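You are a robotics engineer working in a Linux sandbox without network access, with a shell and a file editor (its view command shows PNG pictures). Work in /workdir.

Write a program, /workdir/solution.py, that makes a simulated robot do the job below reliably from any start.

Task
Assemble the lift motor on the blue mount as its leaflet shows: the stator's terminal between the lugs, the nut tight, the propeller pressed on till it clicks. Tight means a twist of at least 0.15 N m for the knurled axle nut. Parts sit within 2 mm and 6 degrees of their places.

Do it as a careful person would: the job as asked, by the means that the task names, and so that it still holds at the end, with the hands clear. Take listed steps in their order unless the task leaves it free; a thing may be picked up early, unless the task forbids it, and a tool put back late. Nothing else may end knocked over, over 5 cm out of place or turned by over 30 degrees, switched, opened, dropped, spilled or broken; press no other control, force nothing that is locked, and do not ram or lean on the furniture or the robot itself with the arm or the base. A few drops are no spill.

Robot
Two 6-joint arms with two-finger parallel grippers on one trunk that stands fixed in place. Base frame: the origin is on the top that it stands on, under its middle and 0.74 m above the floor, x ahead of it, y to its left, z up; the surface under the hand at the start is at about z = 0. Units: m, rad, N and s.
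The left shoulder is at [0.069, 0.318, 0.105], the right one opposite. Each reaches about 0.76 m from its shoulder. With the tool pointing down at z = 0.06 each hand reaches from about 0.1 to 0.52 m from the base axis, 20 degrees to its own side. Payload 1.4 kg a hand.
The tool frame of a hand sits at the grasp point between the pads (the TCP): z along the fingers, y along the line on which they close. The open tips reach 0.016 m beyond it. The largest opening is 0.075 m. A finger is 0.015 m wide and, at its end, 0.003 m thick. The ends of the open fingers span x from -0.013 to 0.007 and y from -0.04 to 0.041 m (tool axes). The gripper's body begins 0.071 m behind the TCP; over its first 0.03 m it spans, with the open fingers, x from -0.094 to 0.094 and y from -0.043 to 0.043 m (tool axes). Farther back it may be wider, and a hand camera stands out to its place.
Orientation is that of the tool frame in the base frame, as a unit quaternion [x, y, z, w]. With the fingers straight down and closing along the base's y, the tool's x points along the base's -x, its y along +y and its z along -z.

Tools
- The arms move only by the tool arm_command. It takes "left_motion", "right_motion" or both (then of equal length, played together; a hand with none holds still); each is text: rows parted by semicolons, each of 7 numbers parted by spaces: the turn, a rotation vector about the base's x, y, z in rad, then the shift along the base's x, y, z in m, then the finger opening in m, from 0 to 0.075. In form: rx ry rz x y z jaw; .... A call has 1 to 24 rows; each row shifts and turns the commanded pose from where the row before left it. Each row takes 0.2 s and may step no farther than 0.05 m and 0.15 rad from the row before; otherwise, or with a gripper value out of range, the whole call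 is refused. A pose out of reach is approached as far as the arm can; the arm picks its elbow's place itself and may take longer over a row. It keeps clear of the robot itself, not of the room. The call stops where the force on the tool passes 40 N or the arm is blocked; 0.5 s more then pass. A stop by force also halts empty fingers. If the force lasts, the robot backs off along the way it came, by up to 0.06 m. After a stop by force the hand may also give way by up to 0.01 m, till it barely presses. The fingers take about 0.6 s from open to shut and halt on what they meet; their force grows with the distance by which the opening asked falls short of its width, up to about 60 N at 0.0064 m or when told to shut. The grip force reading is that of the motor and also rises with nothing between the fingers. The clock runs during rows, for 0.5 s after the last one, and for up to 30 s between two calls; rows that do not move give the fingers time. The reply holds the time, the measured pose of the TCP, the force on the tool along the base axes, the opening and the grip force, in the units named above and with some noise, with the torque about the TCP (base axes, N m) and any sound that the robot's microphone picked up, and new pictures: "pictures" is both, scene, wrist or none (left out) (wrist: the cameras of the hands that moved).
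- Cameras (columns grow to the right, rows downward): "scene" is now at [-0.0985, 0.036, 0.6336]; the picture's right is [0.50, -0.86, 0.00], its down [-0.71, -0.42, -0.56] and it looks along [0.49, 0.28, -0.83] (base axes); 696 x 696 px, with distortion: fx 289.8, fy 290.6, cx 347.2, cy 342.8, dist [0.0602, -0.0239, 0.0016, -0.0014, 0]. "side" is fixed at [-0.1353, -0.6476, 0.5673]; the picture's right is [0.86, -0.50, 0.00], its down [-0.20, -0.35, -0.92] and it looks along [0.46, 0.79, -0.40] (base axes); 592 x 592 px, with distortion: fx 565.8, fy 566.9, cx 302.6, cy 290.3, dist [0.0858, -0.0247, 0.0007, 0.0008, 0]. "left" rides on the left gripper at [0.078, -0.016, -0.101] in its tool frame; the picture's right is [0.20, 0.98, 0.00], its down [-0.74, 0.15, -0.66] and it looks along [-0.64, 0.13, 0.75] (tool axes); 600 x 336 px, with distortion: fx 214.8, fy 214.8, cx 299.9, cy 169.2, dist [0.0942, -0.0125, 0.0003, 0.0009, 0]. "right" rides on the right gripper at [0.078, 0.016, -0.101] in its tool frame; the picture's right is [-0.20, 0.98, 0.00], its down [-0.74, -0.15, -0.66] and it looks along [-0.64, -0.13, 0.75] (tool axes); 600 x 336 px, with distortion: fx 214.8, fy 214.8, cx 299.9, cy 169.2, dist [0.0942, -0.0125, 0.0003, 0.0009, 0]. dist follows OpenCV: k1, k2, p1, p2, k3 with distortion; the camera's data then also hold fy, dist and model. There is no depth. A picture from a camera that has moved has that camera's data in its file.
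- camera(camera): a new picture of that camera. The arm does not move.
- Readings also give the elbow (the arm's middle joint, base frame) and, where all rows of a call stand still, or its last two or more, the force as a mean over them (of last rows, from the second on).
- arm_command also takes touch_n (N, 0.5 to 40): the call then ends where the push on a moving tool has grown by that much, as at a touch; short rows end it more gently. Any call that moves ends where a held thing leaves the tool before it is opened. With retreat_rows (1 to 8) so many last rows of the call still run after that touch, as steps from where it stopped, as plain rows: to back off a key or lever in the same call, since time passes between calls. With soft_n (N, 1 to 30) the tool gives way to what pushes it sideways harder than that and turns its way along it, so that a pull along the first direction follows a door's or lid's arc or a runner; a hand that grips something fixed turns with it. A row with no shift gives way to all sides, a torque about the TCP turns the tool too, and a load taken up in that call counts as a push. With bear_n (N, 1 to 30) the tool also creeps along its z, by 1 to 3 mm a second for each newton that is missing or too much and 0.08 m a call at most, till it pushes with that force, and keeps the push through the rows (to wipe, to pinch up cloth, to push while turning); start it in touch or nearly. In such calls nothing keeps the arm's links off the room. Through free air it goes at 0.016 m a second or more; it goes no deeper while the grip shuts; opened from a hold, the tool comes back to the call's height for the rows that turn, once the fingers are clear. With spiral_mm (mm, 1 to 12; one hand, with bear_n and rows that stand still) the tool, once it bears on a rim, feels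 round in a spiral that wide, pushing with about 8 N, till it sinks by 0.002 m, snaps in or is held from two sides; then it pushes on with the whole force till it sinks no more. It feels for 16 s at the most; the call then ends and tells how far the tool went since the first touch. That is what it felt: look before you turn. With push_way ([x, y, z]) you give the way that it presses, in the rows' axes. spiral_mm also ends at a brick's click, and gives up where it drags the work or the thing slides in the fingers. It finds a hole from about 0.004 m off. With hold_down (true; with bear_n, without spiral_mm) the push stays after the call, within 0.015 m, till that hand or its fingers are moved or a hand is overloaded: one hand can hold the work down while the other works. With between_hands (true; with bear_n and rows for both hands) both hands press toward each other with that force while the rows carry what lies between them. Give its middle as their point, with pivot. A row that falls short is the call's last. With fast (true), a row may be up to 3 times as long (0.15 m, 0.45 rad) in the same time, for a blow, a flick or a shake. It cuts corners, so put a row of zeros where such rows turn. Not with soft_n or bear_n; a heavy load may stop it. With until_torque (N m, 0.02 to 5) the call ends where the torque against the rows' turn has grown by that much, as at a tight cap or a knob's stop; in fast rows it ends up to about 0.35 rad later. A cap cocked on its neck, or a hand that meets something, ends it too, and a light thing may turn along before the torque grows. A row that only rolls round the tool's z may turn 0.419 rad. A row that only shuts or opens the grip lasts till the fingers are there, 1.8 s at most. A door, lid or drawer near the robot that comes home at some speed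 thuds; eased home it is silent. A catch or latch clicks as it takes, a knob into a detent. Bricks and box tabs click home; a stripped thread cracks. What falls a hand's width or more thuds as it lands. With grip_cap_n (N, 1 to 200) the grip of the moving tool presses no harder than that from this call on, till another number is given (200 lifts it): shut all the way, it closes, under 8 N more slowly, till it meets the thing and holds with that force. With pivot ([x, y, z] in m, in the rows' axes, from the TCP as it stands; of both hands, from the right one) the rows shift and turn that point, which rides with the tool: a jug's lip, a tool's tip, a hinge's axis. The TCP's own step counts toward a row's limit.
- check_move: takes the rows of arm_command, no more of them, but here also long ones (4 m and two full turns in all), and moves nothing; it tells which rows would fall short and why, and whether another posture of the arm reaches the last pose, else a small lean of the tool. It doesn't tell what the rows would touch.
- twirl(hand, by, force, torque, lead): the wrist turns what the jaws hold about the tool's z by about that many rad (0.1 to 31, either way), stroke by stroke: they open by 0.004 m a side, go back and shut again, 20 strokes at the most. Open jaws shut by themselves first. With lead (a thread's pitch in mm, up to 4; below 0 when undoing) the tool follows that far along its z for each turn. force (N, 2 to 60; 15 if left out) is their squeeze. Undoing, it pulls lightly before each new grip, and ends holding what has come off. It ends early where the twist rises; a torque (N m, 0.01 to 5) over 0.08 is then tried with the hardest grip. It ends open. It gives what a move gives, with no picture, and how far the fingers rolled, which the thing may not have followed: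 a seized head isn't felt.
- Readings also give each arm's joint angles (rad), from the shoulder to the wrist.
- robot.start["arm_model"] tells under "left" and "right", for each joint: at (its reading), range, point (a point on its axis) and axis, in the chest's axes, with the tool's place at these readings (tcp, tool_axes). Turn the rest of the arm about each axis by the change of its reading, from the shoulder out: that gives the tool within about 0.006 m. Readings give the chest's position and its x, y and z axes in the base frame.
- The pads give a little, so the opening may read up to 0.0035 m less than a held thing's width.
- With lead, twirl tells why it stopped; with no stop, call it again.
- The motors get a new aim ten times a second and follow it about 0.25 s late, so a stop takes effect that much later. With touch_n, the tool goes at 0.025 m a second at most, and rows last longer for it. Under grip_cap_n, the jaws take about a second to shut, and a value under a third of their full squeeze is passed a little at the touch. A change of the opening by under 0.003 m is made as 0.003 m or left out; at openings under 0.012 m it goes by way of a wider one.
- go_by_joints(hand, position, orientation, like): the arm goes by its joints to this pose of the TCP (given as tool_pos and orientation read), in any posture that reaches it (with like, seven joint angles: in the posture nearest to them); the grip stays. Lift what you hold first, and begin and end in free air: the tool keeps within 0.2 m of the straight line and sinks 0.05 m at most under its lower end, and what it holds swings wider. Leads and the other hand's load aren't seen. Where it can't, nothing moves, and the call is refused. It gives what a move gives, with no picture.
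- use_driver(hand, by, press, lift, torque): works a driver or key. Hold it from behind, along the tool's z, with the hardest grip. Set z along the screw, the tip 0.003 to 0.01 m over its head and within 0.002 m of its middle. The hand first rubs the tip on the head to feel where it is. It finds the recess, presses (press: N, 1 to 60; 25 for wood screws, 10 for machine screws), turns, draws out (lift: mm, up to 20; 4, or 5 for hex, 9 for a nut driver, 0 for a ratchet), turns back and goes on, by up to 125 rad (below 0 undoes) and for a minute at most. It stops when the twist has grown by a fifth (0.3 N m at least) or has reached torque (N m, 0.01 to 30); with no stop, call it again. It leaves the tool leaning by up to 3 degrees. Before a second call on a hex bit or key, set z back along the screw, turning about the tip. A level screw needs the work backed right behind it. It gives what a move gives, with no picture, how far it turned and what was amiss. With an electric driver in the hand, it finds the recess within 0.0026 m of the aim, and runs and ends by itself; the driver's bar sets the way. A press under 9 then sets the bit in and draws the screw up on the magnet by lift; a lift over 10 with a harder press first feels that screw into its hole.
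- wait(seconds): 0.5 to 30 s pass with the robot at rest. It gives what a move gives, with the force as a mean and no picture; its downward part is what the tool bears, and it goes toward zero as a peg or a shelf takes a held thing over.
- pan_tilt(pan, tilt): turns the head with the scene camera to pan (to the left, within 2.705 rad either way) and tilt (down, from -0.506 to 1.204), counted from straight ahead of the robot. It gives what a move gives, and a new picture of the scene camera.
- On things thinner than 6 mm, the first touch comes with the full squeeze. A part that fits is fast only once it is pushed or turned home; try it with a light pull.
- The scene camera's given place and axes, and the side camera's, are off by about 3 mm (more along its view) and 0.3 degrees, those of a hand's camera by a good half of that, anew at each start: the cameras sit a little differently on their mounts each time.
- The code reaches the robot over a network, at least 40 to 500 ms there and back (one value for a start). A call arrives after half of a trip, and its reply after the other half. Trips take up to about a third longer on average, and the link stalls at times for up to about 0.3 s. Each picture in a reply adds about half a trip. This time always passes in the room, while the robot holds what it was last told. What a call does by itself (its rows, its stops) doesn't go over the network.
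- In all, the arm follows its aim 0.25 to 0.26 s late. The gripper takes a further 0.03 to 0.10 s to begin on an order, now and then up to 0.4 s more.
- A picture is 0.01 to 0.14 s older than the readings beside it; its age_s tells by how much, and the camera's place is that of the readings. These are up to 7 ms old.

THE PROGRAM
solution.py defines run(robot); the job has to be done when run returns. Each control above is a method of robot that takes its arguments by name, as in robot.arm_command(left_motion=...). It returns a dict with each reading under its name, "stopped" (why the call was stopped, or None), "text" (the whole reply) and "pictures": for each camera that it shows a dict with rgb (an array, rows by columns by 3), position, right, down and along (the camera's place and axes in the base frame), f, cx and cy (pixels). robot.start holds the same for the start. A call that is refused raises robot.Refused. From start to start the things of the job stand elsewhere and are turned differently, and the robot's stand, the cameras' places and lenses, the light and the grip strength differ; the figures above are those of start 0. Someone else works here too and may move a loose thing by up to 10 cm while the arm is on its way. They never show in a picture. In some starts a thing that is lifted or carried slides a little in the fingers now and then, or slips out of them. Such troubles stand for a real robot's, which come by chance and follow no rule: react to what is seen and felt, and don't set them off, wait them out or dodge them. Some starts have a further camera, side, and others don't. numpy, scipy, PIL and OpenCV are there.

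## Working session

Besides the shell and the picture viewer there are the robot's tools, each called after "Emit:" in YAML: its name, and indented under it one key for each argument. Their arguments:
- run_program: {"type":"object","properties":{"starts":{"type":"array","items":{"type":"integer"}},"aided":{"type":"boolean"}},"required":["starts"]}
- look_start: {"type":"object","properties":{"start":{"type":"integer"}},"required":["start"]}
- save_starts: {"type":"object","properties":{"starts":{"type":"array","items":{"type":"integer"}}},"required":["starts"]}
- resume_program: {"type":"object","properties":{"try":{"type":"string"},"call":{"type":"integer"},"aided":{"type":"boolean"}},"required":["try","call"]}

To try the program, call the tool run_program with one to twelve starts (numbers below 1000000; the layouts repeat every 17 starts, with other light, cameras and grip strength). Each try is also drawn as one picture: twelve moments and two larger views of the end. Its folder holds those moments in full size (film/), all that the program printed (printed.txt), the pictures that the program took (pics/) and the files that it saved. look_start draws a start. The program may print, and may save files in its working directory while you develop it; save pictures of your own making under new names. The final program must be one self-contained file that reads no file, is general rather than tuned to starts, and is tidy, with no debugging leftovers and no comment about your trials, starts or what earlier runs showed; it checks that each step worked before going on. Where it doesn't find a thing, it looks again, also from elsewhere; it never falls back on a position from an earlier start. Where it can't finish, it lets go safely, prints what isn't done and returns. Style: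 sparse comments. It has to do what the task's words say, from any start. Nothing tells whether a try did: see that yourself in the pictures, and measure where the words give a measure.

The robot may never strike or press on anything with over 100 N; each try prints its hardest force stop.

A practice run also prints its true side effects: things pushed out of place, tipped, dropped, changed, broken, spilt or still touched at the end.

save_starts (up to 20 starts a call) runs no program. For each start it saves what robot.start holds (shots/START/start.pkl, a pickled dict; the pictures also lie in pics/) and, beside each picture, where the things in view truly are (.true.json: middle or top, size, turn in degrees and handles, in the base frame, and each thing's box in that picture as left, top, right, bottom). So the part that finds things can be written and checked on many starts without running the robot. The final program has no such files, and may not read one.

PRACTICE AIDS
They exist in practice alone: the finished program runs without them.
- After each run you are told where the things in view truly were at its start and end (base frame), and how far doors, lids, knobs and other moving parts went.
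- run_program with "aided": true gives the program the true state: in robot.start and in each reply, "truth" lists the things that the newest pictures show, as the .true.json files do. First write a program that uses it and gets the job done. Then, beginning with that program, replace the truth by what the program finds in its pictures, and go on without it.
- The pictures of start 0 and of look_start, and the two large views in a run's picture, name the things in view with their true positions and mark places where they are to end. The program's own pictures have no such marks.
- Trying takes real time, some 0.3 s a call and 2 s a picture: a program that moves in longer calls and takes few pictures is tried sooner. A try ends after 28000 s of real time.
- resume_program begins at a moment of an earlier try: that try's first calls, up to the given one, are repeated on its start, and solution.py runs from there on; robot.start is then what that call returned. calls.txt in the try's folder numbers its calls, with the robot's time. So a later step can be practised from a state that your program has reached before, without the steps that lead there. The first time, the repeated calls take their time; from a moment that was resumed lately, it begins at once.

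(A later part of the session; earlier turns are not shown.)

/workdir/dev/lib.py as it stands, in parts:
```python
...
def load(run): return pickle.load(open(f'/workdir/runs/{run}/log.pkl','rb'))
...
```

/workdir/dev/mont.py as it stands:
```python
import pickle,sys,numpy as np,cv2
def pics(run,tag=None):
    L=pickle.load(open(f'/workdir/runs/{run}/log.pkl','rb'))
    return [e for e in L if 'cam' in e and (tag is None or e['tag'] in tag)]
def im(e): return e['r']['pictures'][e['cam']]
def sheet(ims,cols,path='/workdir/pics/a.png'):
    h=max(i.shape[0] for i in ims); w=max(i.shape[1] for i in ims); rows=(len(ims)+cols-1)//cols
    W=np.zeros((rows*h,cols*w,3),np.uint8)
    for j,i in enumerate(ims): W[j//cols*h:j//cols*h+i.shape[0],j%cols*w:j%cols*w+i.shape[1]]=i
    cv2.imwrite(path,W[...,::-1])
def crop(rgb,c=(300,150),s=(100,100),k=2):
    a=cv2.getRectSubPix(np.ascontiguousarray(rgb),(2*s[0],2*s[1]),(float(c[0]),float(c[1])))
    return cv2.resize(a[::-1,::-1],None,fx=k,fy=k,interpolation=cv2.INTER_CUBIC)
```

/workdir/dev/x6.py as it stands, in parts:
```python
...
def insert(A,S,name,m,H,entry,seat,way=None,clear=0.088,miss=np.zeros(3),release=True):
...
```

```bash
cd /workdir && python - <<'E'
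import sys; sys.path.insert(0,'dev')
from lib import *
L=load('038_start142')
for i in range(460,476):
    e=L[i]; r=e['r']
    if e['call']=='arm_command':
        print(i,r['clock'],r['left_tool_pos'],r['left_orientation'],r['left_ft_force'],r['left_moment'],r['left_finger_gap'],r['left_grip_force'],r.get('heard'),r['stopped'])
    else:
        print(i,e['call'],[ (t['centre'],t['tilt'],t['foot_top_z']) for t in r.get('truth',[]) if 'spinner' in t['name']])
E
grep -nE "MISHAP|lies|new|==|inspect|measure" runs/038_start137/notes.txt | sed -n 1,150p | cut -c1-170
```

```text
460 677.8 [0.3663, 0.0488, 0.1062] [0.28, 0.959, -0.03, 0.015] [-1.0, 0.2, -1.2] [-0.05, -0.01, 0.0] 0.037 58.7 None None
461 camera [([0.368, 0.051, 0.104], 1, [0.082, 0.125])]
462 679.3 [0.366, 0.0489, 0.0936] [0.28, 0.96, -0.024, -0.001] [-4.2, 2.3, -0.5] [0.0, 0.02, -0.02] 0.037 58.7 None None
463 camera [([0.368, 0.051, 0.092], 2, [0.067, 0.117])]
464 680.9 [0.3648, 0.0489, 0.0864] [0.283, 0.959, -0.028, 0.015] [4.9, -3.0, 3.5] [-0.05, 0.06, 0.04] 0.037 58.9 None None
465 682.2 [0.3648, 0.0487, 0.0851] [0.284, 0.958, -0.028, 0.016] [1.7, -1.4, 9.5] [-0.04, 0.02, 0.03] 0.037 59.0 None None
466 683.8 [0.3652, 0.0486, 0.0843] [0.283, 0.959, -0.03, 0.02] [2.7, -1.7, 12.7] [-0.14, -0.03, 0.05] 0.037 58.7 None None
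467 685.4 [0.3655, 0.0491, 0.0829] [0.282, 0.959, -0.03, 0.019] [1.1, -0.8, 19.0] [-0.2, -0.08, 0.02] 0.037 58.7 None None
468 686.9 [0.3659, 0.0493, 0.0813] [0.281, 0.959, -0.03, 0.019] [0.0, 1.0, 22.7] [-0.23, -0.06, -0.01] 0.0367 58.2 None None
469 688.5 [0.3643, 0.0498, 0.0766] [0.282, 0.959, -0.027, 0.013] [-2.3, 2.6, 26.2] [-0.28, -0.12, -0.05] 0.0367 58.1 None None
470 690.0 [0.3639, 0.0502, 0.0738] [0.282, 0.959, -0.027, 0.01] [1.7, -0.7, 36.1] [-0.27, -0.04, 0.01] 0.037 58.5 None None
471 691.2 [0.3651, 0.0492, 0.0798] [0.281, 0.959, -0.032, 0.021] [-0.8, -0.2, 4.9] [0.04, -0.02, 0.0] 0.0367 58.3 snap None
472 692.2 [0.3649, 0.0489, 0.0803] [0.282, 0.959, -0.032, 0.021] [-0.1, 1.3, 1.4] [-0.01, -0.03, 0.02] 0.0367 58.4 None None
473 693.5 [0.3647, 0.0499, 0.0829] [0.28, 0.96, -0.022, -0.006] [-7.4, 6.0, -15.4] [0.06, -0.07, -0.05] 0.0367 58.6 None None
474 694.6 [0.366, 0.0497, 0.0814] [0.281, 0.96, -0.022, -0.005] [-1.3, -0.3, -0.6] [0.02, -0.01, -0.02] 0.0367 58.2 None None
475 696.0 [0.3657, 0.0494, 0.0839] [0.28, 0.96, -0.019, -0.016] [2.8, -1.7, -12.4] [0.07, -0.07, -0.03] 0.0367 58.5 None None
4:21 == bearing 0
5:24 inspect 0.821 0.962 [291.2 -108.8 20.5] None T(292 -103 z18-25 t0 y69.0)
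7:27 measure 1.000 [291.5 -106.3 18.9] [0.3 0.2] None T(292 -103 z18-25 t0 y69.0)
9:29 measure 1.000 [292.4 -107.0 18.8] [0.4 0.3] None T(292 -103 z18-25 t0 y69.0)
43:63 == spacer 0
44:66 inspect 0.830 0.885 [215.9 -138.9 22.7] None T(216 -134 z18-28 t0 y69.0)
46:69 measure 1.000 [216.6 -138.1 21.7] [-0.1 -0.2] None T(216 -134 z18-28 t0 y69.0)
48:71 measure 1.000 [215.7 -138.5 23.1] [-0.1 -0.2] None T(216 -134 z18-28 t0 y69.0)
50:73 measure 0.962 [216.0 -138.3 22.4] [-0.1 -0.3] None T(216 -134 z18-28 t0 y69.0)
71:95 == bearing 0
72:98 inspect 0.826 0.962 [235.9 -87.3 21.1] None T(235 -82 z18-25 t0 y69.0)
74:101 measure 1.000 [237.6 -86.5 18.9] [0.3 0.6] None T(235 -82 z18-25 t0 y69.0)
76:103 measure 1.000 [236.7 -86.6 19.6] [0.1 -0.0] None T(235 -82 z18-25 t0 y69.0)
78:105 measure 1.000 [236.6 -85.6 19.2] [-0.4 -0.2] None T(235 -82 z18-25 t0 y69.0)
99:127 == stator 0
100:130 inspect 0.642 0.981 [285.8 -188.7 23.7] [-933.8 357.8 1.0] T(280 -181 z8-30 t0 y-111.0)
102:133 measure 0.887 [285.5 -187.3 24.4] [0.6 1.2] [-939.6 342.4 0.1] T(280 -181 z8-30 t0 y-111.0)
104:135 measure 0.802 [285.3 -188.0 25.3] [1.7 1.5] [-937.3 348.5 1.1] T(280 -181 z8-30 t0 y-111.0)
120:150 == bell 0
121:155 inspect 0.911 0.979 [436.9 -70.7 21.0] None T(434 -67 z0-28 t0 y-126.0)
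123:158 measure 0.120 [440.8 -80.1 26.0] [-4.2 20.8] None T(464 -71 z0-28 t0 y-128.0)
124:158 MISHAP it isn't where it was
125:158 == bell 1
126:162 inspect 0.924 0.969 [467.2 -72.8 21.8] None T(464 -71 z0-28 t0 y-128.0)
128:165 measure 0.875 [465.7 -75.6 23.6] [12.5 2.3] None T(464 -71 z0-28 t0 y-128.0)
130:167 measure 0.896 [465.4 -74.9 23.6] [6.8 3.8] None T(464 -71 z0-28 t0 y-128.0)
132:169 measure 0.760 [465.1 -75.3 24.2] [13.0 2.3] None T(464 -71 z0-28 t0 y-128.0)
153:189 == nut 0
154:194 inspect 0.762 0.547 [357.9 -204.7 25.2] None T(363 -202 z8-27 t0 y-50.0)
157:201 measure 0.675 [362.6 -205.3 18.7] [0.6 0.2] None T(363 -202 z8-27 t0 y-50.0)
159:203 measure 0.832 [363.7 -204.9 18.7] [0.2 -0.5] None T(363 -202 z8-27 t0 y-50.0)
196:239 inspect 0.501 0.362 [272.4 -39.1 21.7] None T(270 -47 z0-19 t180 y-66.0)
197:247 inspect 0.565 0.428 [263.3 -55.9 23.7] None T(270 -47 z0-19 t180 y-66.0)
200:254 measure -0.081 [269.0 -51.7 9.0] [-0.6 -0.3] None T(270 -47 z0-19 t180 y-66.0)
201:254 MISHAP it isn't where it was
202:254 == nut 1
203:258 inspect 0.552 0.507 [263.1 -53.3 22.2] None T(270 -47 z0-19 t180 y-66.0)
206:265 measure -0.505 [269.7 -50.5 7.6] [0.1 0.4] None T(270 -47 z0-19 t180 y-66.0)
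207:265 MISHAP it isn't where it was
208:265 == nut 2
209:269 new 0.169 [260.0 -42.0 22.0]
210:275 lies 0.576 [276.1 -49.3 4.0] 30.283 -155.409 T(270 -47 z0-19 t180 y-66.0)
217:301 lies 0.682 [197.8 32.6 8.0] 180.000 0.000 T(194 33 z0-19 t180 y50.0)
224:325 lies 0.538 [388.2 345.6 8.0] 90.000 -100.000 T(388 350 z-5-29 t90 y173.0)
231:350 lies 0.405 [226.6 138.7 4.0] 75.103 60.000 T(222 135 z-5-29 t90 y-31.0)
238:374 lies 0.447 [198.8 48.2 8.0] 90.000 40.000 T(195 48 z-5-29 t90 y-47.0)
245:397 lies 0.469 [161.7 111.0 6.0] 90.000 -167.448 T(157 110 z-5-29 t90 y103.0)
252:421 lies 0.471 [417.9 287.1 8.0] 40.564 -120.621 T(417 294 z-8-30 t52 y178.0)
259:438 MISHAP it doesn't stay upright
260:438 == nut 3
261:443 new 0.152 [184.0 100.0 22.0]
262:449 lies 0.795 [180.7 103.3 6.0] 0.000 0.000 T(177 102 z0-19 t0 y145.0)
263:451 inspect 1 1.137 [180.7 103.3 15.7] None T(177 102 z0-19 t0 y145.0)
266:458 measure 0.770 [181.1 100.2 13.7] [-1.0 1.5] None T(177 102 z0-19 t0 y145.0)
268:460 measure 0.813 [181.3 100.0 13.7] [-2.0 3.1] None T(177 102 z0-19 t0 y145.0)
270:462 measure 0.665 [181.4 99.8 13.7] [-2.3 4.2] None T(177 102 z0-19 t0 y145.0)
412:   ! 622 arm_command ['stopped in row 6 (left hand): the torque grew by the amount asked; the commanded pose is now the measured one']
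417:628 == propeller 0
418:631 inspect 0.758 0.696 [348.1 217.3 37.4] [-743.3 668.9 0.3] T(348 217 z0-40 t0 y49.0)
420:634 measure 0.609 [348.2 214.9 37.5] [-0.7 -1.2] [-792.7 609.6 0.1] T(348 217 z0-40 t0 y49.0)
422:636 measure 0.625 [347.8 214.1 37.9] [-2.1 -2.1] [-791.7 610.9 -0.4] T(348 217 z0-40 t0 y49.0)
424:638 measure 0.595 [347.7 214.1 38.2] [-3.9 -3.4] [-805.0 593.2 -1.1] T(348 217 z0-40 t0 y49.0)
426:640 measure 0.622 [347.7 214.5 38.5] [-5.7 -4.1] [-808.9 588.0 -2.2] T(348 217 z0-40 t0 y49.0)
```

```bash
cd /workdir && sed -n 153,262p runs/038_start137/notes.txt | cut -c1-190
```

```text
189 == nut 0
194 inspect 0.762 0.547 [357.9 -204.7 25.2] None T(363 -202 z8-27 t0 y-50.0)
198 tri 3 [361.4 -205.0 18.7]
198 plan right 1.000 0.250 0.000 0.000
201 measure 0.675 [362.6 -205.3 18.7] [0.6 0.2] None T(363 -202 z8-27 t0 y-50.0)
201  miss [1.1 0.5 0.7]
203 measure 0.832 [363.7 -204.9 18.7] [0.2 -0.5] None T(363 -202 z8-27 t0 y-50.0)
203  miss [0.3 0.8 -1.1]
204 grip 0.023
205  held 0.607 [-0.4 -0.7 8.4] [-254.9 -0.8] 0.614 [-0.3 -0.6 8.1] 
209  held 0.500 [-0.4 -0.5 8.4] [-255.0 -0.9] 0.482 [-0.3 -0.6 8.2] 
209  foot 62 [-4.9 0.9 84.2] [-1.1 -1.3] T(359 48 z87-106 t0 y-20.0)
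210  held 0.554 [-0.4 -0.4 8.4] [-255.0 -1.0] 0.607 [-0.2 -0.4 7.9] 
210  foot 59 [-5.0 1.1 84.0] [-3.1 -1.6] T(359 48 z87-106 t0 y-20.0)
212  held 0.589 [-0.4 -0.5 8.4] [-254.6 -0.9] 0.571 [-0.2 -0.4 8.0] 
212  foot 62 [-1.9 4.1 84.4] [-10.5 -13.1] T(362 51 z87-106 t1 y-20.0)
214  held 0.500 [-0.4 -0.5 8.4] [-254.6 -0.8] 0.464 [-0.1 -0.5 8.0] 
214  foot 64 [-3.8 3.1 84.2] [-1.5 -11.0] T(360 50 z87-106 t0 y-20.0)
215  enter [-3.4 1.0 -4.6] [-5.2 -4.3 -2.2]
216  enter [-1.0 3.7 4.3] [-0.2 1.0 -1.2]
217  held 0.554 [-0.4 -0.5 8.4] [-254.7 -0.9] 0.536 [-0.2 -0.5 8.1] 
217  foot 65 [-1.7 5.7 73.8] [14.2 8.8] T(363 53 z76-96 t1 y-20.0)
220  held 0.418 [-4.2 -1.2 13.8] [-253.9 -1.5] 0.518 [-4.1 -1.2 13.5] 
220  foot 63 [1.7 -1.0 76.0] [4.3 3.7] T(362 43 z83-102 t1 y-20.0)
222  held 0.382 [-4.2 -1.2 13.8] [-253.1 -1.9] 0.464 [-4.1 -1.2 13.5] 
222  foot 62 [0.9 -0.3 76.1] [8.8 -2.4] T(361 43 z83-102 t1 y-19.0)
224  held 0.400 [-4.2 -1.1 13.8] [-252.4 -2.4] 0.482 [-4.1 -1.2 13.5] 
224  foot 66 [0.5 0.3 76.3] [12.7 -4.7] T(361 44 z83-103 t1 y-19.0)
225  enter [0.9 -2.4 -3.2] [-1.9 -1.4 -1.5]
226  held 0.400 [-4.1 -1.3 13.8] [-252.1 -3.0] 0.527 [-4.1 -1.1 13.4] 
226  foot 65 [0.2 -0.6 67.5] [23.7 6.7] T(361 43 z74-95 t2 y-19.0)
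230 axle 0.010 [-0.0 0.0 77.7] None T(270 -47 z0-19 t180 y-66.0)
230 axle 0.093 [-0.0 0.0 86.4] None T(270 -47 z0-19 t180 y-66.0)
230 axle 0.170 [-0.0 0.0 99.8] None T(270 -47 z0-19 t180 y-66.0)
232 axle 0.019 [-0.0 -0.0 76.9] None T(270 -47 z0-19 t180 y-66.0)
232 axle 0.108 [-0.0 0.0 86.8] None T(270 -47 z0-19 t180 y-66.0)
232 axle 0.139 [-0.0 -0.0 94.6] None T(270 -47 z0-19 t180 y-66.0)
234 axle 0.036 [-0.0 -0.0 72.8] None T(270 -47 z0-19 t180 y-66.0)
234 axle 0.167 [0.1 -0.0 85.4] None T(270 -47 z0-19 t180 y-66.0)
234 axle 0.087 [0.0 -0.0 93.6] None T(270 -47 z0-19 t180 y-66.0)
236 axle 0.039 [-0.0 0.0 77.4] None T(270 -47 z0-19 t180 y-66.0)
236 axle 0.115 [-0.0 0.0 85.9] None T(270 -47 z0-19 t180 y-66.0)
236 axle 0.051 [0.0 0.0 99.2] None T(270 -47 z0-19 t180 y-66.0)
239 inspect 0.501 0.362 [272.4 -39.1 21.7] None T(270 -47 z0-19 t180 y-66.0)
247 inspect 0.565 0.428 [263.3 -55.9 23.7] None T(270 -47 z0-19 t180 y-66.0)
251 tri 3 [270.9 -51.1 9.0]
251 plan right 1.000 0.250 0.000 0.000
254 measure -0.081 [269.0 -51.7 9.0] [-0.6 -0.3] None T(270 -47 z0-19 t180 y-66.0)
254 MISHAP it isn't where it was
254 == nut 1
258 inspect 0.552 0.507 [263.1 -53.3 22.2] None T(270 -47 z0-19 t180 y-66.0)
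262 tri 3 [271.6 -51.7 7.6]
262 plan right 1.175 0.250 0.400 0.200
265 measure -0.505 [269.7 -50.5 7.6] [0.1 0.4] None T(270 -47 z0-19 t180 y-66.0)
265 MISHAP it isn't where it was
265 == nut 2
269 new 0.169 [260.0 -42.0 22.0]
275 lies 0.576 [276.1 -49.3 4.0] 30.283 -155.409 T(270 -47 z0-19 t180 y-66.0)
276 overturn right 2.342 [270.7 -51.8 10.7] -0.440 0.660 [199.8 30.6 19.1] 1.310 0.220
279 again 0.246 [0.0 0.0 0.0]
281 reach [-3.6 -3.4 9.9] T(270 -47 z0-19 t180 y-66.0) [276.1 -49.3 4.0]
283 grip 0.025
288 carried 0.025 T(198 32 z23-51 t155 y50.0)
289 down [-2.1 -1.8 9.0] [-0.2 0.5 14.0]
301 lies 0.682 [197.8 32.6 8.0] 180.000 0.000 T(194 33 z0-19 t180 y50.0)
302 overturn left 18.363 [193.9 34.7 9.1] 0.610 0.660 [390.2 347.6 18.9] 1.300 -0.440
305 again 0.444 [0.0 -0.8 0.7]
307 reach [-2.5 5.2 6.7] T(194 33 z0-19 t180 y50.0) [197.8 32.6 8.0]
309 grip 0.024
314 carried 0.024 T(387 354 z22-59 t117 y168.0)
315 down [-2.7 -6.8 6.4] [1.0 3.5 7.7]
325 lies 0.538 [388.2 345.6 8.0] 90.000 -100.000 T(388 350 z-5-29 t90 y173.0)
326 overturn left 11.134 [387.1 339.3 13.0] 1.280 0.440 [223.1 122.6 19.4] -1.290 -0.440
329 again 0.609 [0.7 1.6 2.0]
331 reach [-3.8 -0.1 1.4] T(388 350 z-5-29 t90 y173.0) [388.2 345.6 8.0]
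333 grip 0.023
339 carried 0.023 T(216 121 z24-61 t42 y-13.0)
340 down [-2.0 3.8 2.7] [-2.4 -3.6 8.4]
350 lies 0.405 [226.6 138.7 4.0] 75.103 60.000 T(222 135 z-5-29 t90 y-31.0)
351 overturn left 8.603 [230.0 144.7 9.4] -1.350 0.550 [194.8 40.9 19.4] -1.290 -0.440
354 again 0.238 [0.0 0.0 0.0]
356 reach [-3.2 5.7 4.9] T(222 135 z-5-29 t90 y-31.0) [226.6 138.7 4.0]
358 grip 0.023
363 carried 0.023 T(184 38 z13-47 t32 y-27.0)
364 down [-0.9 1.9 13.5] [-4.4 -2.1 12.7]
374 lies 0.447 [198.8 48.2 8.0] 90.000 40.000 T(195 48 z-5-29 t90 y-47.0)
375 overturn left 10.881 [204.2 52.6 12.6] -1.400 0.550 [171.6 108.4 19.4] 1.290 -0.440
377 again 0.372 [-4.2 1.2 3.2]
379 reach [-3.7 4.2 1.1] T(195 48 z-5-29 t90 y-47.0) [198.8 48.2 8.0]
381 grip 0.023
386 carried 0.023 T(173 109 z26-61 t35 y122.0)
387 down [-3.5 3.1 1.9] [2.1 0.1 8.0]
397 lies 0.469 [161.7 111.0 6.0] 90.000 -167.448 T(157 110 z-5-29 t90 y103.0)
398 overturn left 12.799 [156.0 109.7 11.4] 1.320 0.330 [418.5 289.6 19.4] 1.300 -0.440
401 again 0.651 [2.3 0.1 2.3]
403 reach [-3.1 2.7 2.7] T(157 110 z-5-29 t90 y103.0) [161.7 111.0 6.0]
405 grip 0.023
410 carried 0.023 T(419 299 z27-65 t46 y180.0)
411 down [-1.1 -2.9 0.3] [1.3 2.5 5.3]
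421 lies 0.471 [417.9 287.1 8.0] 40.564 -120.621 T(417 294 z-8-30 t52 y178.0)
422 overturn left 1.982 [414.9 282.0 14.9] 1.090 0.550 [176.3 98.2 19.6] 1.600 -0.220
425 again 0.763 [1.3 1.2 2.5]
427 reach [-1.1 -1.7 0.2] T(417 294 z-8-30 t52 y178.0) [417.9 287.1 8.0]
429 grip 0.023
434 carried 0.023 T(177 102 z35-59 t9 y144.0)
435 down [-1.1 -0.1 1.2] [1.2 1.5 7.2]
438 MISHAP it doesn't stay upright
438 == nut 3
443 new 0.152 [184.0 100.0 22.0]
449 lies 0.795 [180.7 103.3 6.0] 0.000 0.000 T(177 102 z0-19 t0 y145.0)
```

```bash
cd /workdir && sed -n 60,170p dev/p7_plan.py; cat dev/p6b_fall.py
```

```text
    def cost(self, p, R, gap, rise):
        roll = wrap(heading_of(R) - self.arm.outward(p))
        if abs(roll) > 1.9:
            return np.inf
        margin = flat(self.arm.outward(p)) * 0.006
        q = self.arm.solve(p + margin + UP * rise, R)
        if q is None or self.arm.solve(p - margin, R, q) is None:
            return np.inf
        hand = hand_points(gap)
        points = p + hand @ R.T
        if points[hand[:, 2] < -0.03, 2].min() < 0.01:
            return np.inf
        on_motor = norm((p - self.mount.centre)[:2]) < 0.012
        cylinders = self.obstacles if on_motor else np.r_[self.obstacles, self.motor]
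        beside = norm(points[:, None, :2] - cylinders[:, :2], axis=2) - cylinders[:, 2]
        room = np.maximum(beside, points[:, 2:] - cylinders[:, 3]).min(0)
        # The leaflet stands behind the work and leans away from it.
        wrist = self.arm.chain.links(q)[3][3:] + [0.05, 0, 0]
        overhang = max((np.r_[points, wrist] @ [1, 0, -0.5]).max() - self.mount.centre[0] - 0.11, 0)
        return 3 * (np.maximum(1 - room / 0.012, 0) ** 2).sum() + 30 * overhang + 0.3 * roll ** 2 + self.chance()

    def vantage(self, point, height, rolls):
        """A pose from which the camera looks down at a point."""
        options = []
        for pitch in PITCHES + (0.6,):
            for heading in self.arm.outward(point) + rolls:
                p, R = np.r_[point[:2], height] - flat(heading) * 0.03, attitude(heading, pitch)
                p[0] = min(p[0], self.mount.centre[0] + 0.1)
                options.append((2 * pitch + self.cost(p, R, OPEN, 0), p, R))
        cost, p, R = min(options, key=lambda option: option[0])
        return (p, R) if cost < np.inf else None

    def transfer(self, step, found):
        """The tool's axes for taking the part and its heading over the axle, or None."""
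        seated = Place(self.mount.centre + UP * (step.entry + step.shape.height))

        @functools.cache
        def take(heading, pitch):
            R = tilted(found.axis) @ attitude(heading, pitch)
            return self.cost(step.grasp(found, R), R, step.opening, step.depth + 0.012)

        @functools.cache
        def put(heading, pitch):
            R = attitude(heading, pitch)
            return self.cost(step.grasp(seated, R), R, step.opening, 0.012)

        lugs = self.mount.yaw + np.pi
        if step.shape is STATOR:
            pairs = [(bearing_of(found.way) + turn, lugs + turn) for turn in np.arange(12) * np.pi / 6]
        elif step.shape is PROPELLER:
            pairs = [(bearing_of(found.way) + turn + one, lugs + turn + other)
                     for turn in (-0.5, 0.5) for one in (0, np.pi) for other in (0, np.pi)]
        else:
            pairs = [(self.arm.outward(found.top) + one, self.arm.outward(seated.top) + other)
                     for one in ROLLS for other in ROLLS]
        cost, pitch, first, second = min((4 * pitch + take(first, pitch) + put(second, pitch), pitch, first, second)
                                         for pitch in PITCHES for first, second in pairs)
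        note("plan", self.arm.side, cost, pitch, wrap(first - self.arm.outward(found.top)), wrap(second - self.arm.outward(seated.top)))
        return (tilted(found.axis) @ attitude(first, pitch), second) if cost < np.inf else None

    def free_spots(self, room):
        """Bare places near the mount, where the hand has play."""
        off = np.abs(norm(BENCH - self.arm.base[:2], axis=-1) - 0.29)
        x, y = np.moveaxis(BENCH - self.mount.centre[:2], 2, 0)
        usable = (off < 0.07) & (BENCH[..., 0] > 0.16) & (norm(BENCH, axis=-1) > 0.2) & (x < 0.09) & (abs(y) < 0.3)
        score, spots = (np.minimum(room, 0.08) + 0.01 - 0.1 * off) * usable, []
        for _ in range(6):
            spots.append(np.r_[BENCH.reshape(-1, 2)[score.argmax()], 0])
            score *= norm(BENCH - spots[-1][:2], axis=-1) > 0.04
        return spots

    def overturn(self, step, middle, axis, way, room):
        """Poses for taking a tipped part across its level diameter, and for setting it down more upright."""
        shape, outward, inverted = step.shape, self.arm.outward, axis[2] < -0.8
        headings = bearing_of(axis) + np.array([0, np.pi])
        if inverted:
            headings = outward(middle) + ROLLS[::2] if way is None else bearing_of(way) + np.array([1.57, -1.57])

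        def option(point, heading, pitch):
            R = attitude(heading, pitch)
            p = point - R @ [-0.001, 0, 0.006]
            return self.cost(p, R, step.opening, 0.025), pitch, p, R

        def crowding(points, margin):
            gaps = sample(room, (points[:, 1::-1] - BENCH[0, 0, ::-1]) / CELL)
            return np.maximum(1 - gaps / margin, 0).max()

        takes, puts, pitches = [], [], np.linspace(-0.88, 0.88, 17)
        for heading in headings[np.abs(wrap(headings - outward(middle))) < 1.7]:
            for pitch in pitches:
                lean = wrap(np.arctan2(-axis @ flat(heading), axis[2]) - pitch)
                # The spinner is held on that side of the blades from which the fingers come.
                along = {NUT: 0.003, PROPELLER: 0.005 if abs(lean) < 1.7 else -0.019}.get(shape, 0)
                cost, _, *pose = option(middle + axis * along, heading, pitch)
                takes.append((cost + 6 * (shape is PROPELLER and 1.45 < abs(lean) < 2.4), lean, pose))
        height = shape.radius if inverted else max(shape.height / 2 + 0.004, 0.011)
        for spot in self.free_spots(room):
            for heading in outward(spot) + np.array([-1.6, -1.3, 1.3, 1.6]):
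                span = np.outer(np.linspace(-0.14, 0.14, 15), flat(heading + np.pi / 2)) * (shape is PROPELLER)
                crowd = 8 * crowding(spot[None], shape.radius + 0.035) + 5 * crowding(spot + span, 0.025)
                options = [option(spot + UP * height, heading, pitch) for pitch in pitches[::2]]
                # It may take a second turn, for which the hand has to lean both ways there.
                crowd += min(options[1][0] + options[-2][0], 10) * (0.5 if axis[2] < 0.5 else 0)
                for cost, pitch, p, R in options:
                    puts.append((cost + crowd + crowding(p + HAND @ R.T, 0.02), pitch, (p, R)))
        period = np.pi if shape in REVERSIBLE else 2 * np.pi
        plans = [(first + second + 6 * max(abs(wrap(lean + pitch, period)), 0.1), take, put)
                 for first, lean, take in takes for second, pitch, put in puts]
        cost, take, put = min(plans, key=lambda plan: plan[0], default=(np.inf, None, None))
        note("overturn", self.arm.side, cost, *[(p, round(wrap(heading_of(R) - outward(p)), 2), round(np.arcsin(R[:, 2] @ flat(heading_of(R))), 2))[i] for p, R in ((take, put) if take else ()) for i in range(3)])
        return (take, put) if cost < np.inf else None


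SHINE, STEEL, BLACK, HOLLOW = [(level,) * 3 for level in (1.3, 0.75, 0.28, 0.1)]
SEAL, BRASS, BORE, GLINT = (0.8, 0.35, 0.35), (0.8, 0.63, 0.27), (0.45, 0.35, 0.12), (1.6, 1.35, 0.65)
RED, COPPER, GREEN = (0.75, 0.12, 0.2), (0.8, 0.5, 0.3), (0.35, 0.5, 0.35)
# Each part from top to bottom as coloured pieces, each the hull of circles given by radius and depth in mm.
BODIES = {
    "bearing": [(BLACK, 4, 0), (STEEL, 5.8, 0), (SEAL, 9.3, 0), (STEEL, 11, 0, 11, 7), (SEAL, 9.3, 7), (STEEL, 5.8, 7),
                (BLACK, 4, 7)],
    "spacer": [(BORE, 4.2, 0), (BRASS, 6.9, 0, 6.9, 10), (BORE, 4.2, 10)],
    "stator": [(BLACK, 17, 0), (GREEN, 20, 0), (COPPER, 25, 2, 25, 20), (GREEN, 20, 22), (BLACK, 17, 22)],
    "bell": [(STEEL, 9, 0), (RED, 14, 0, 29, 5, 29, 9), (BLACK, 29, 9, 29, 28), (RED, 24, 23)],
    "nut": [(BLACK, 3.9, 0), (SHINE, 12.6, 0), (STEEL, 12.6, 0, 12.6, 12), (SHINE, 12.6, 12),
            (STEEL, 6.3, 12, 6.3, 19), (BLACK, 3.9, 19)],
    "propeller": [(BLACK, 1, 0, 10, 4, 15, 9, 18, 16, 18.7, 22, 18.7, 40), (HOLLOW, 15.5, 40)],
}


AXES = [flat(angle) * np.sin(tilt) + UP * np.cos(tilt)
        for tilt, count in ((0, 1), (0.45, 8), (np.pi / 2, 18), (1.9, 14), (2.7, 8), (np.pi, 1))
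        for angle in np.arange(count) * 2 * np.pi / count]


def bench_colours(view, known):
    """The bench from above. What this view doesn't show stays as it was known."""
    uv = view.project(np.dstack([BENCH, np.full(BENCH.shape[:2], 0.012)]))
    colours = cv2.remap(tint(view, "any"), uv.astype(np.float32), None, cv2.INTER_LINEAR)
    return np.where(view.shows(uv)[..., None], colours, known)


def relief(colours, radius):
    """How much a thing of this radius stands out from its surroundings. NaN where the bench is unseen."""
    seen = np.isfinite(colours).astype(np.float32)
    inner, outer = (blur(np.nan_to_num(colours), sigma) / (blur(seen, sigma) + 1e-3)
                    for sigma in np.array([0.33, 1.5]) * radius / CELL)
    return norm(inner - outer + 0 * colours, axis=-1)


def free_room(colours):
    """How far each place is from anything but bare bench."""
    return cv2.distanceTransform(np.uint8(relief(colours, 0.012) < 0.06), cv2.DIST_L2, 5) * CELL


def spot_neighbours(colours):
    """The wooden boards that carry other people's parts, as upright cylinders."""
    r, g, b = np.moveaxis(np.nan_to_num(colours), 2, 0)
    wood = np.uint8((r - g > 0.04) & (g - b > 0.08) & (r - g < 1.5 * (g - b)))
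    _, labels, sizes, _ = cv2.connectedComponentsWithStats(cv2.dilate(wood, np.ones((3, 3))))
    for label in np.flatnonzero(sizes[1:, cv2.CC_STAT_AREA] * CELL ** 2 > 0.004) + 1:
        cv2.fillConvexPoly(wood, cv2.convexHull(cv2.findNonZero(np.uint8(labels == label))), 2)
    inside = cv2.erode(wood, np.ones((17, 17)))[::10, ::10] == 2
    return [[x, y, 0.02, 0.07] for x, y in BENCH[::10, ::10][inside]]


def novelty(before, now, shape):
    """How clearly something of the part's size has turned up at each place."""
    new = np.nan_to_num(np.fmin(relief(now - before, shape.radius), relief(now, shape.radius)))
    return blur(new, shape.radius / CELL / 3)


def spot_changes(new, near):
    """The likeliest places for a part that fell near a point."""
    score = new / (1 + (norm(BENCH - near[:2], axis=-1) / 0.15) ** 2)
    return [Place(np.r_[BENCH[i, j], 0.022]) for _, i, j in peaks(score, 0.05, 12)]


def traits(rgb):
    """Edges, whichever side is the brighter, and colours."""
    dx, dy = (cv2.Sobel(np.log(rgb + 0.15), -1, *order, scale=0.125) for order in ((1, 0), (0, 1)))
    strength = (dx * dx + dy * dy).mean(2) + 0.01
    r, g, b = np.moveaxis(rgb, 2, 0)
    level = (r + g + b) / 3
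    return {"square": blur((dx * dx - dy * dy).mean(2) / strength, 1),
            "oblique": blur((2 * dx * dy).mean(2) / strength, 1),
            "red": 1.5 * (r - g) / (level + 0.2), "yellow": 1.5 * (g - b) / (level + 0.2),
            "dark": np.maximum(0.7 - 1.3 * level, 0)}


def paint(view, shape, middle, axis, half):
    """A small picture of the part, centred on its middle."""
    picture = np.ones((2 * half + 1, 2 * half + 1, 3), np.float32)
    ring = flat(np.linspace(0, 6.1, 24)) @ np.linalg.svd(axis[None])[2][[1, 2, 0]]
    top, corner = middle + axis * shape.height / 2, view.project(middle) - half
    for colour, *circles in BODIES[shape.name][::-1 if (view.t - middle) @ axis > 0 else 1]:
        radii, depths = np.reshape(circles, (-1, 2, 1, 1)).swapaxes(0, 1) / 1000
        uv = view.project(top + ring * radii - axis * depths).reshape(-1, 2) - corner
        cv2.fillConvexPoly(picture, cv2.convexHull((uv * 16).astype(np.int32)), colour, shift=4)
    sight = (view.t - middle) / norm(view.t - middle)
    if shape in (NUT, SPACER):
        # Glints run along the side.
        ways = ring[::2][ring[::2] @ sight > 0.1] if shape is NUT else [ring[(ring @ (sight + UP / 2)).argmax()]]
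        for way in ways:
            ends = top + way * (shape.radius - 0.001) - np.outer([0.001, min(0.011, shape.height - 0.001)], axis)
            ends = (view.project(ends) - corner).round().astype(int).tolist()
            cv2.line(picture, *ends, SHINE if shape is NUT else GLINT)
    return picture


def match_pose(views, shape, middle, axes, reach):
    """The likeliest pose near a place, as (score, middle, axis)."""
    steps = np.linspace(-reach, reach, 29)
    grid = middle + np.stack(np.meshgrid(steps, steps, np.linspace(-0.008, 0.008, 9)), -1).reshape(-1, 3)
    # A part is likelier to stand or lie than to lean.
    scores = np.outer([-0.02 * np.sqrt(abs(axis[2]) * norm(axis[:2]) * 2) for axis in axes], np.ones(len(grid)))
    for view in views:
        scale = 1.2 * view.K[0, 0] / max((middle - view.t) @ view.R[:, 2], 0.1)
        half = int(scale * np.hypot(shape.radius, shape.height / 2)) + 5
        wide, centre = half + int(scale * (reach + 0.008)), view.project(middle)
        seen = traits(blur(cv2.getRectSubPix(tint(view, "rgb"), (2 * wide + 1,) * 2, tuple(centre)), 0.8))
        uv = view.project(grid) - centre + wide
        for score, axis in zip(scores, axes):
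            picture = paint(view, shape, middle, axis, half)
            window = cv2.dilate(np.uint8(picture[..., 1] != 1), np.ones((7, 7)))
            fit = match(seen, traits(blur(picture, 1.0)), window)
            score += sample(0.7 * cv2.dilate(fit, np.ones((3, 3))) + 0.3 * fit, uv) / len(views)
    i, j = np.unravel_index(scores.argmax(), scores.shape)
    return scores[i, j], grid[j], axes[i]


def how_it_lies(views, shape, middle):
    """The pose of a part that may have tipped over, as (score, middle, axis, the line of its blades)."""
    if shape is PROPELLER:
        # It can only roll round its blades.
        seen = [pair for view in views for pair in spot(view, shape, norm(BENCH - middle[:2], axis=-1) < 0.05)]
        if not seen:
            return 0, middle, UP, None
        way = max(seen, key=lambda pair: pair[0])[1].way
        axes = [rot(way * angle) @ UP for angle in np.radians(np.arange(0, 360, 10))]
        return *match_pose(views, shape, middle, axes, 0.028), way
    _, middle, axis = match_pose(views, shape, middle, AXES, 0.028)
    sides, turns = np.linalg.svd(axis[None])[2][1:], np.linspace(-0.26, 0.26, 5)
    axes = AXES[:1] + [rot([a, b] @ sides) @ axis for a in turns for b in turns]
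    return *match_pose(views, shape, middle, axes, 0.01), None
```

```bash
cd /workdir && python - <<'E'
import sys; sys.path.insert(0,'dev')
from lib import *
np.set_printoptions(precision=4,suppress=True,linewidth=200)
L=load('038_start137')
for i in range(206,229):
    e=L[i]; r=e['r']
    if e['call']=='arm_command':
        q=np.array(r['right_joint angles'])[[0,1,3,4,5,6]]
        print(i,r['clock'],r['right_tool_pos'],'q',q,'cmd',e['cmd'][-1],len(e['cmd']),r['right_ft_force'],r['stopped'],e['tag'][:40])
    else:
        print(i,e['call'],[ (t['centre'],t['tilt'],t['foot_top_z']) for t in r.get('truth',[]) if 'knurl' in t['name']])
for i in (215,216): print(L[i]['kw'], L[i]['r']['text'][:300])
E
```

```text
206 338.5 [0.3665, -0.2007, 0.0504] q [0.326 0.136 1.969 0.754 1.595 0.   ] cmd [ 0.3243  0.1124  1.9492  0.7763  1.595  -0.0012] 3 [0.5, -0.4, -3.3] None nut:lift<<module>
207 340.6 [0.3662, -0.2013, 0.1185] q [ 0.323  0.093  1.744  1.021  1.593 -0.002] cmd [ 0.3253  0.0683  1.7299  1.0357  1.5951 -0.0002] 6 [0.3, 0.3, -2.5] None nut:rise<travel<place
208 343.7 [0.3598, 0.0538, 0.113] q [0.878 0.717 0.883 1.264 1.602 0.017] cmd [0.8743 0.758  0.8183 1.3013 1.6078 0.0216] 11 [-3.4, -4.6, -3.4] None nut:travel<place
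209 camera [([0.359, 0.048, 0.096], 0, [0.087, 0.106])]
210 camera [([0.359, 0.048, 0.096], 0, [0.087, 0.106])]
211 346.6 [0.362, 0.0568, 0.1136] q [0.876 0.717 0.883 1.248 1.599 0.017] cmd [0.8725 0.7208 0.883  1.2385 1.5857 0.0181] 3 [0.0, 0.0, 0.6] None nut:nudge<aim<place<<module>
212 camera [([0.362, 0.051, 0.097], 1, [0.087, 0.106])]
213 348.8 [0.361, 0.0557, 0.1136] q [0.876 0.717 0.883 1.255 1.593 0.017] cmd [0.8718 0.7148 0.8869 1.2646 1.5802 0.0168] 3 [-0.9, -0.9, -1.6] None nut:nudge<aim<place<<module>
214 camera [([0.36, 0.05, 0.097], 0, [0.087, 0.106])]
215 351.5 [0.3617, 0.056, 0.0952] q [0.874 0.77  0.866 1.265 1.593 0.017] cmd [0.8703 0.7722 0.8886 1.2542 1.5915 0.0152] 6 [-5.2, -4.3, -2.2] None nut:sink<enter<place<<module>
216 353.0 [0.3638, 0.0584, 0.1035] q [0.874 0.773 0.826 1.285 1.593 0.017] cmd [0.8692 0.7332 0.8738 1.2615 1.5906 0.0144] 3 [-0.2, 1.0, -1.2] None nut:sink<enter<place<<module>
217 camera [([0.363, 0.053, 0.086], 1, [0.076, 0.096])]
218 355.2 [0.3622, 0.0571, 0.1142] q [0.876 0.744 0.836 1.285 1.595 0.019] cmd [0.875  0.686  0.9037 1.2411 1.5913 0.027 ] 3 [3.8, 3.7, 1.4] None nut:enter<place<<module><_run_code
219 356.9 [0.3635, 0.0474, 0.1102] q [ 0.862  0.712  0.906  1.255  1.597 -0.002] cmd [ 0.8586  0.6678  0.9443  1.2268  1.6047 -0.0066] 4 [3.5, 5.1, 1.4] None nut:carry<place
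220 camera [([0.362, 0.043, 0.093], 1, [0.083, 0.102])]
221 359.1 [0.3624, 0.0489, 0.1098] q [0.862 0.712 0.906 1.255 1.587 0.   ] cmd [ 0.8588  0.6919  0.9179  1.2452  1.5753 -0.0048] 3 [0.0, 0.8, -1.4] None nut:nudge<aim<place<<module>
222 camera [([0.361, 0.043, 0.093], 1, [0.083, 0.102])]
223 361.3 [0.362, 0.0492, 0.1099] q [0.862 0.712 0.906 1.255 1.583 0.   ] cmd [ 0.8589  0.6976  0.915   1.2479  1.5708 -0.0033] 3 [-1.0, 0.0, -1.8] None nut:nudge<aim<place<<module>
224 camera [([0.361, 0.044, 0.093], 1, [0.083, 0.103])]
225 363.7 [0.3623, 0.0488, 0.1008] q [ 0.862  0.733  0.906  1.253  1.585 -0.002] cmd [ 0.8588  0.7493  0.9102  1.2517  1.5802 -0.002 ] 4 [-1.9, -1.4, -1.5] None nut:sink<enter<place<<module>
226 camera [([0.361, 0.043, 0.084], 2, [0.074, 0.095])]
227 365.6 [0.3618, 0.0484, 0.1018] q [ 0.862  0.733  0.902  1.26   1.585 -0.002] cmd [ 0.8588  0.7235  0.9134  1.2502  1.5826 -0.0027] 2 [-3.4, -4.0, -2.7] None nut:relax<release<let_go<place<<module>
228 367.8 [0.3613, 0.0488, 0.1019] q [0.864 0.733 0.902 1.26  1.585 0.   ] cmd [ 0.8588  0.7235  0.9134  1.2502  1.5826 -0.0027] 2 [0.6, 0.2, -1.0] None nut:grip<release<let_go<place<<module>
{'right_motion': '-0.020772 0.008707 -0.001699 0.001920 -0.000064 -0.011664 0.000000; -0.005889 0.001784 -0.000565 0.000788 0.000011 -0.003584 0.000000; -0.005931 0.003409 -0.000275 0.000364 -0.000030 -0.003531 0.000000; -0.005950 0.004221 -0.000133 0.000143 -0.000061 -0.003503 0.000000; -0.005960 0.004627 -0.000064 0.000024 -0.000087 -0.003488 0.000000; 0.000000 0.000000 0.000000 0.000000 0.000000 0.000000 0.000000'} clock: 351.5
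left_tool_pos: [0.2713, 0.4704, 0.1524]
left_orientation: [-0.297, 0.955, 0.009, 0.005]
left_ft_force: [-0.8, -0.1, -0.3]
left_moment: [0.03, 0.01, -0.02]
left_finger_gap: 0.075
left_grip_force: 0.0
left_joint angles: [-0.661, 0.155, 0.0, 1.546, 1.424, 1.583, -0.058]
left_elbow: [0.108,
{'right_motion': '0.032640 -0.026952 -0.000068 0.001022 0.000810 0.018969 0.000000; 0.003254 -0.002464 -0.000029 0.000177 0.000009 0.002191 0.000000; 0.000000 0.000000 0.000000 0.000000 0.000000 0.000000 0.000000'} clock: 353.0
left_tool_pos: [0.2713, 0.4704, 0.1524]
left_orientation: [-0.297, 0.955, 0.009, 0.005]
left_ft_force: [-0.1, 0.2, 0.1]
left_moment: [-0.02, 0.01, -0.01]
left_finger_gap: 0.075
left_grip_force: 0.0
left_joint angles: [-0.661, 0.155, 0.0, 1.546, 1.424, 1.583, -0.058]
left_elbow: [0.108, 
```

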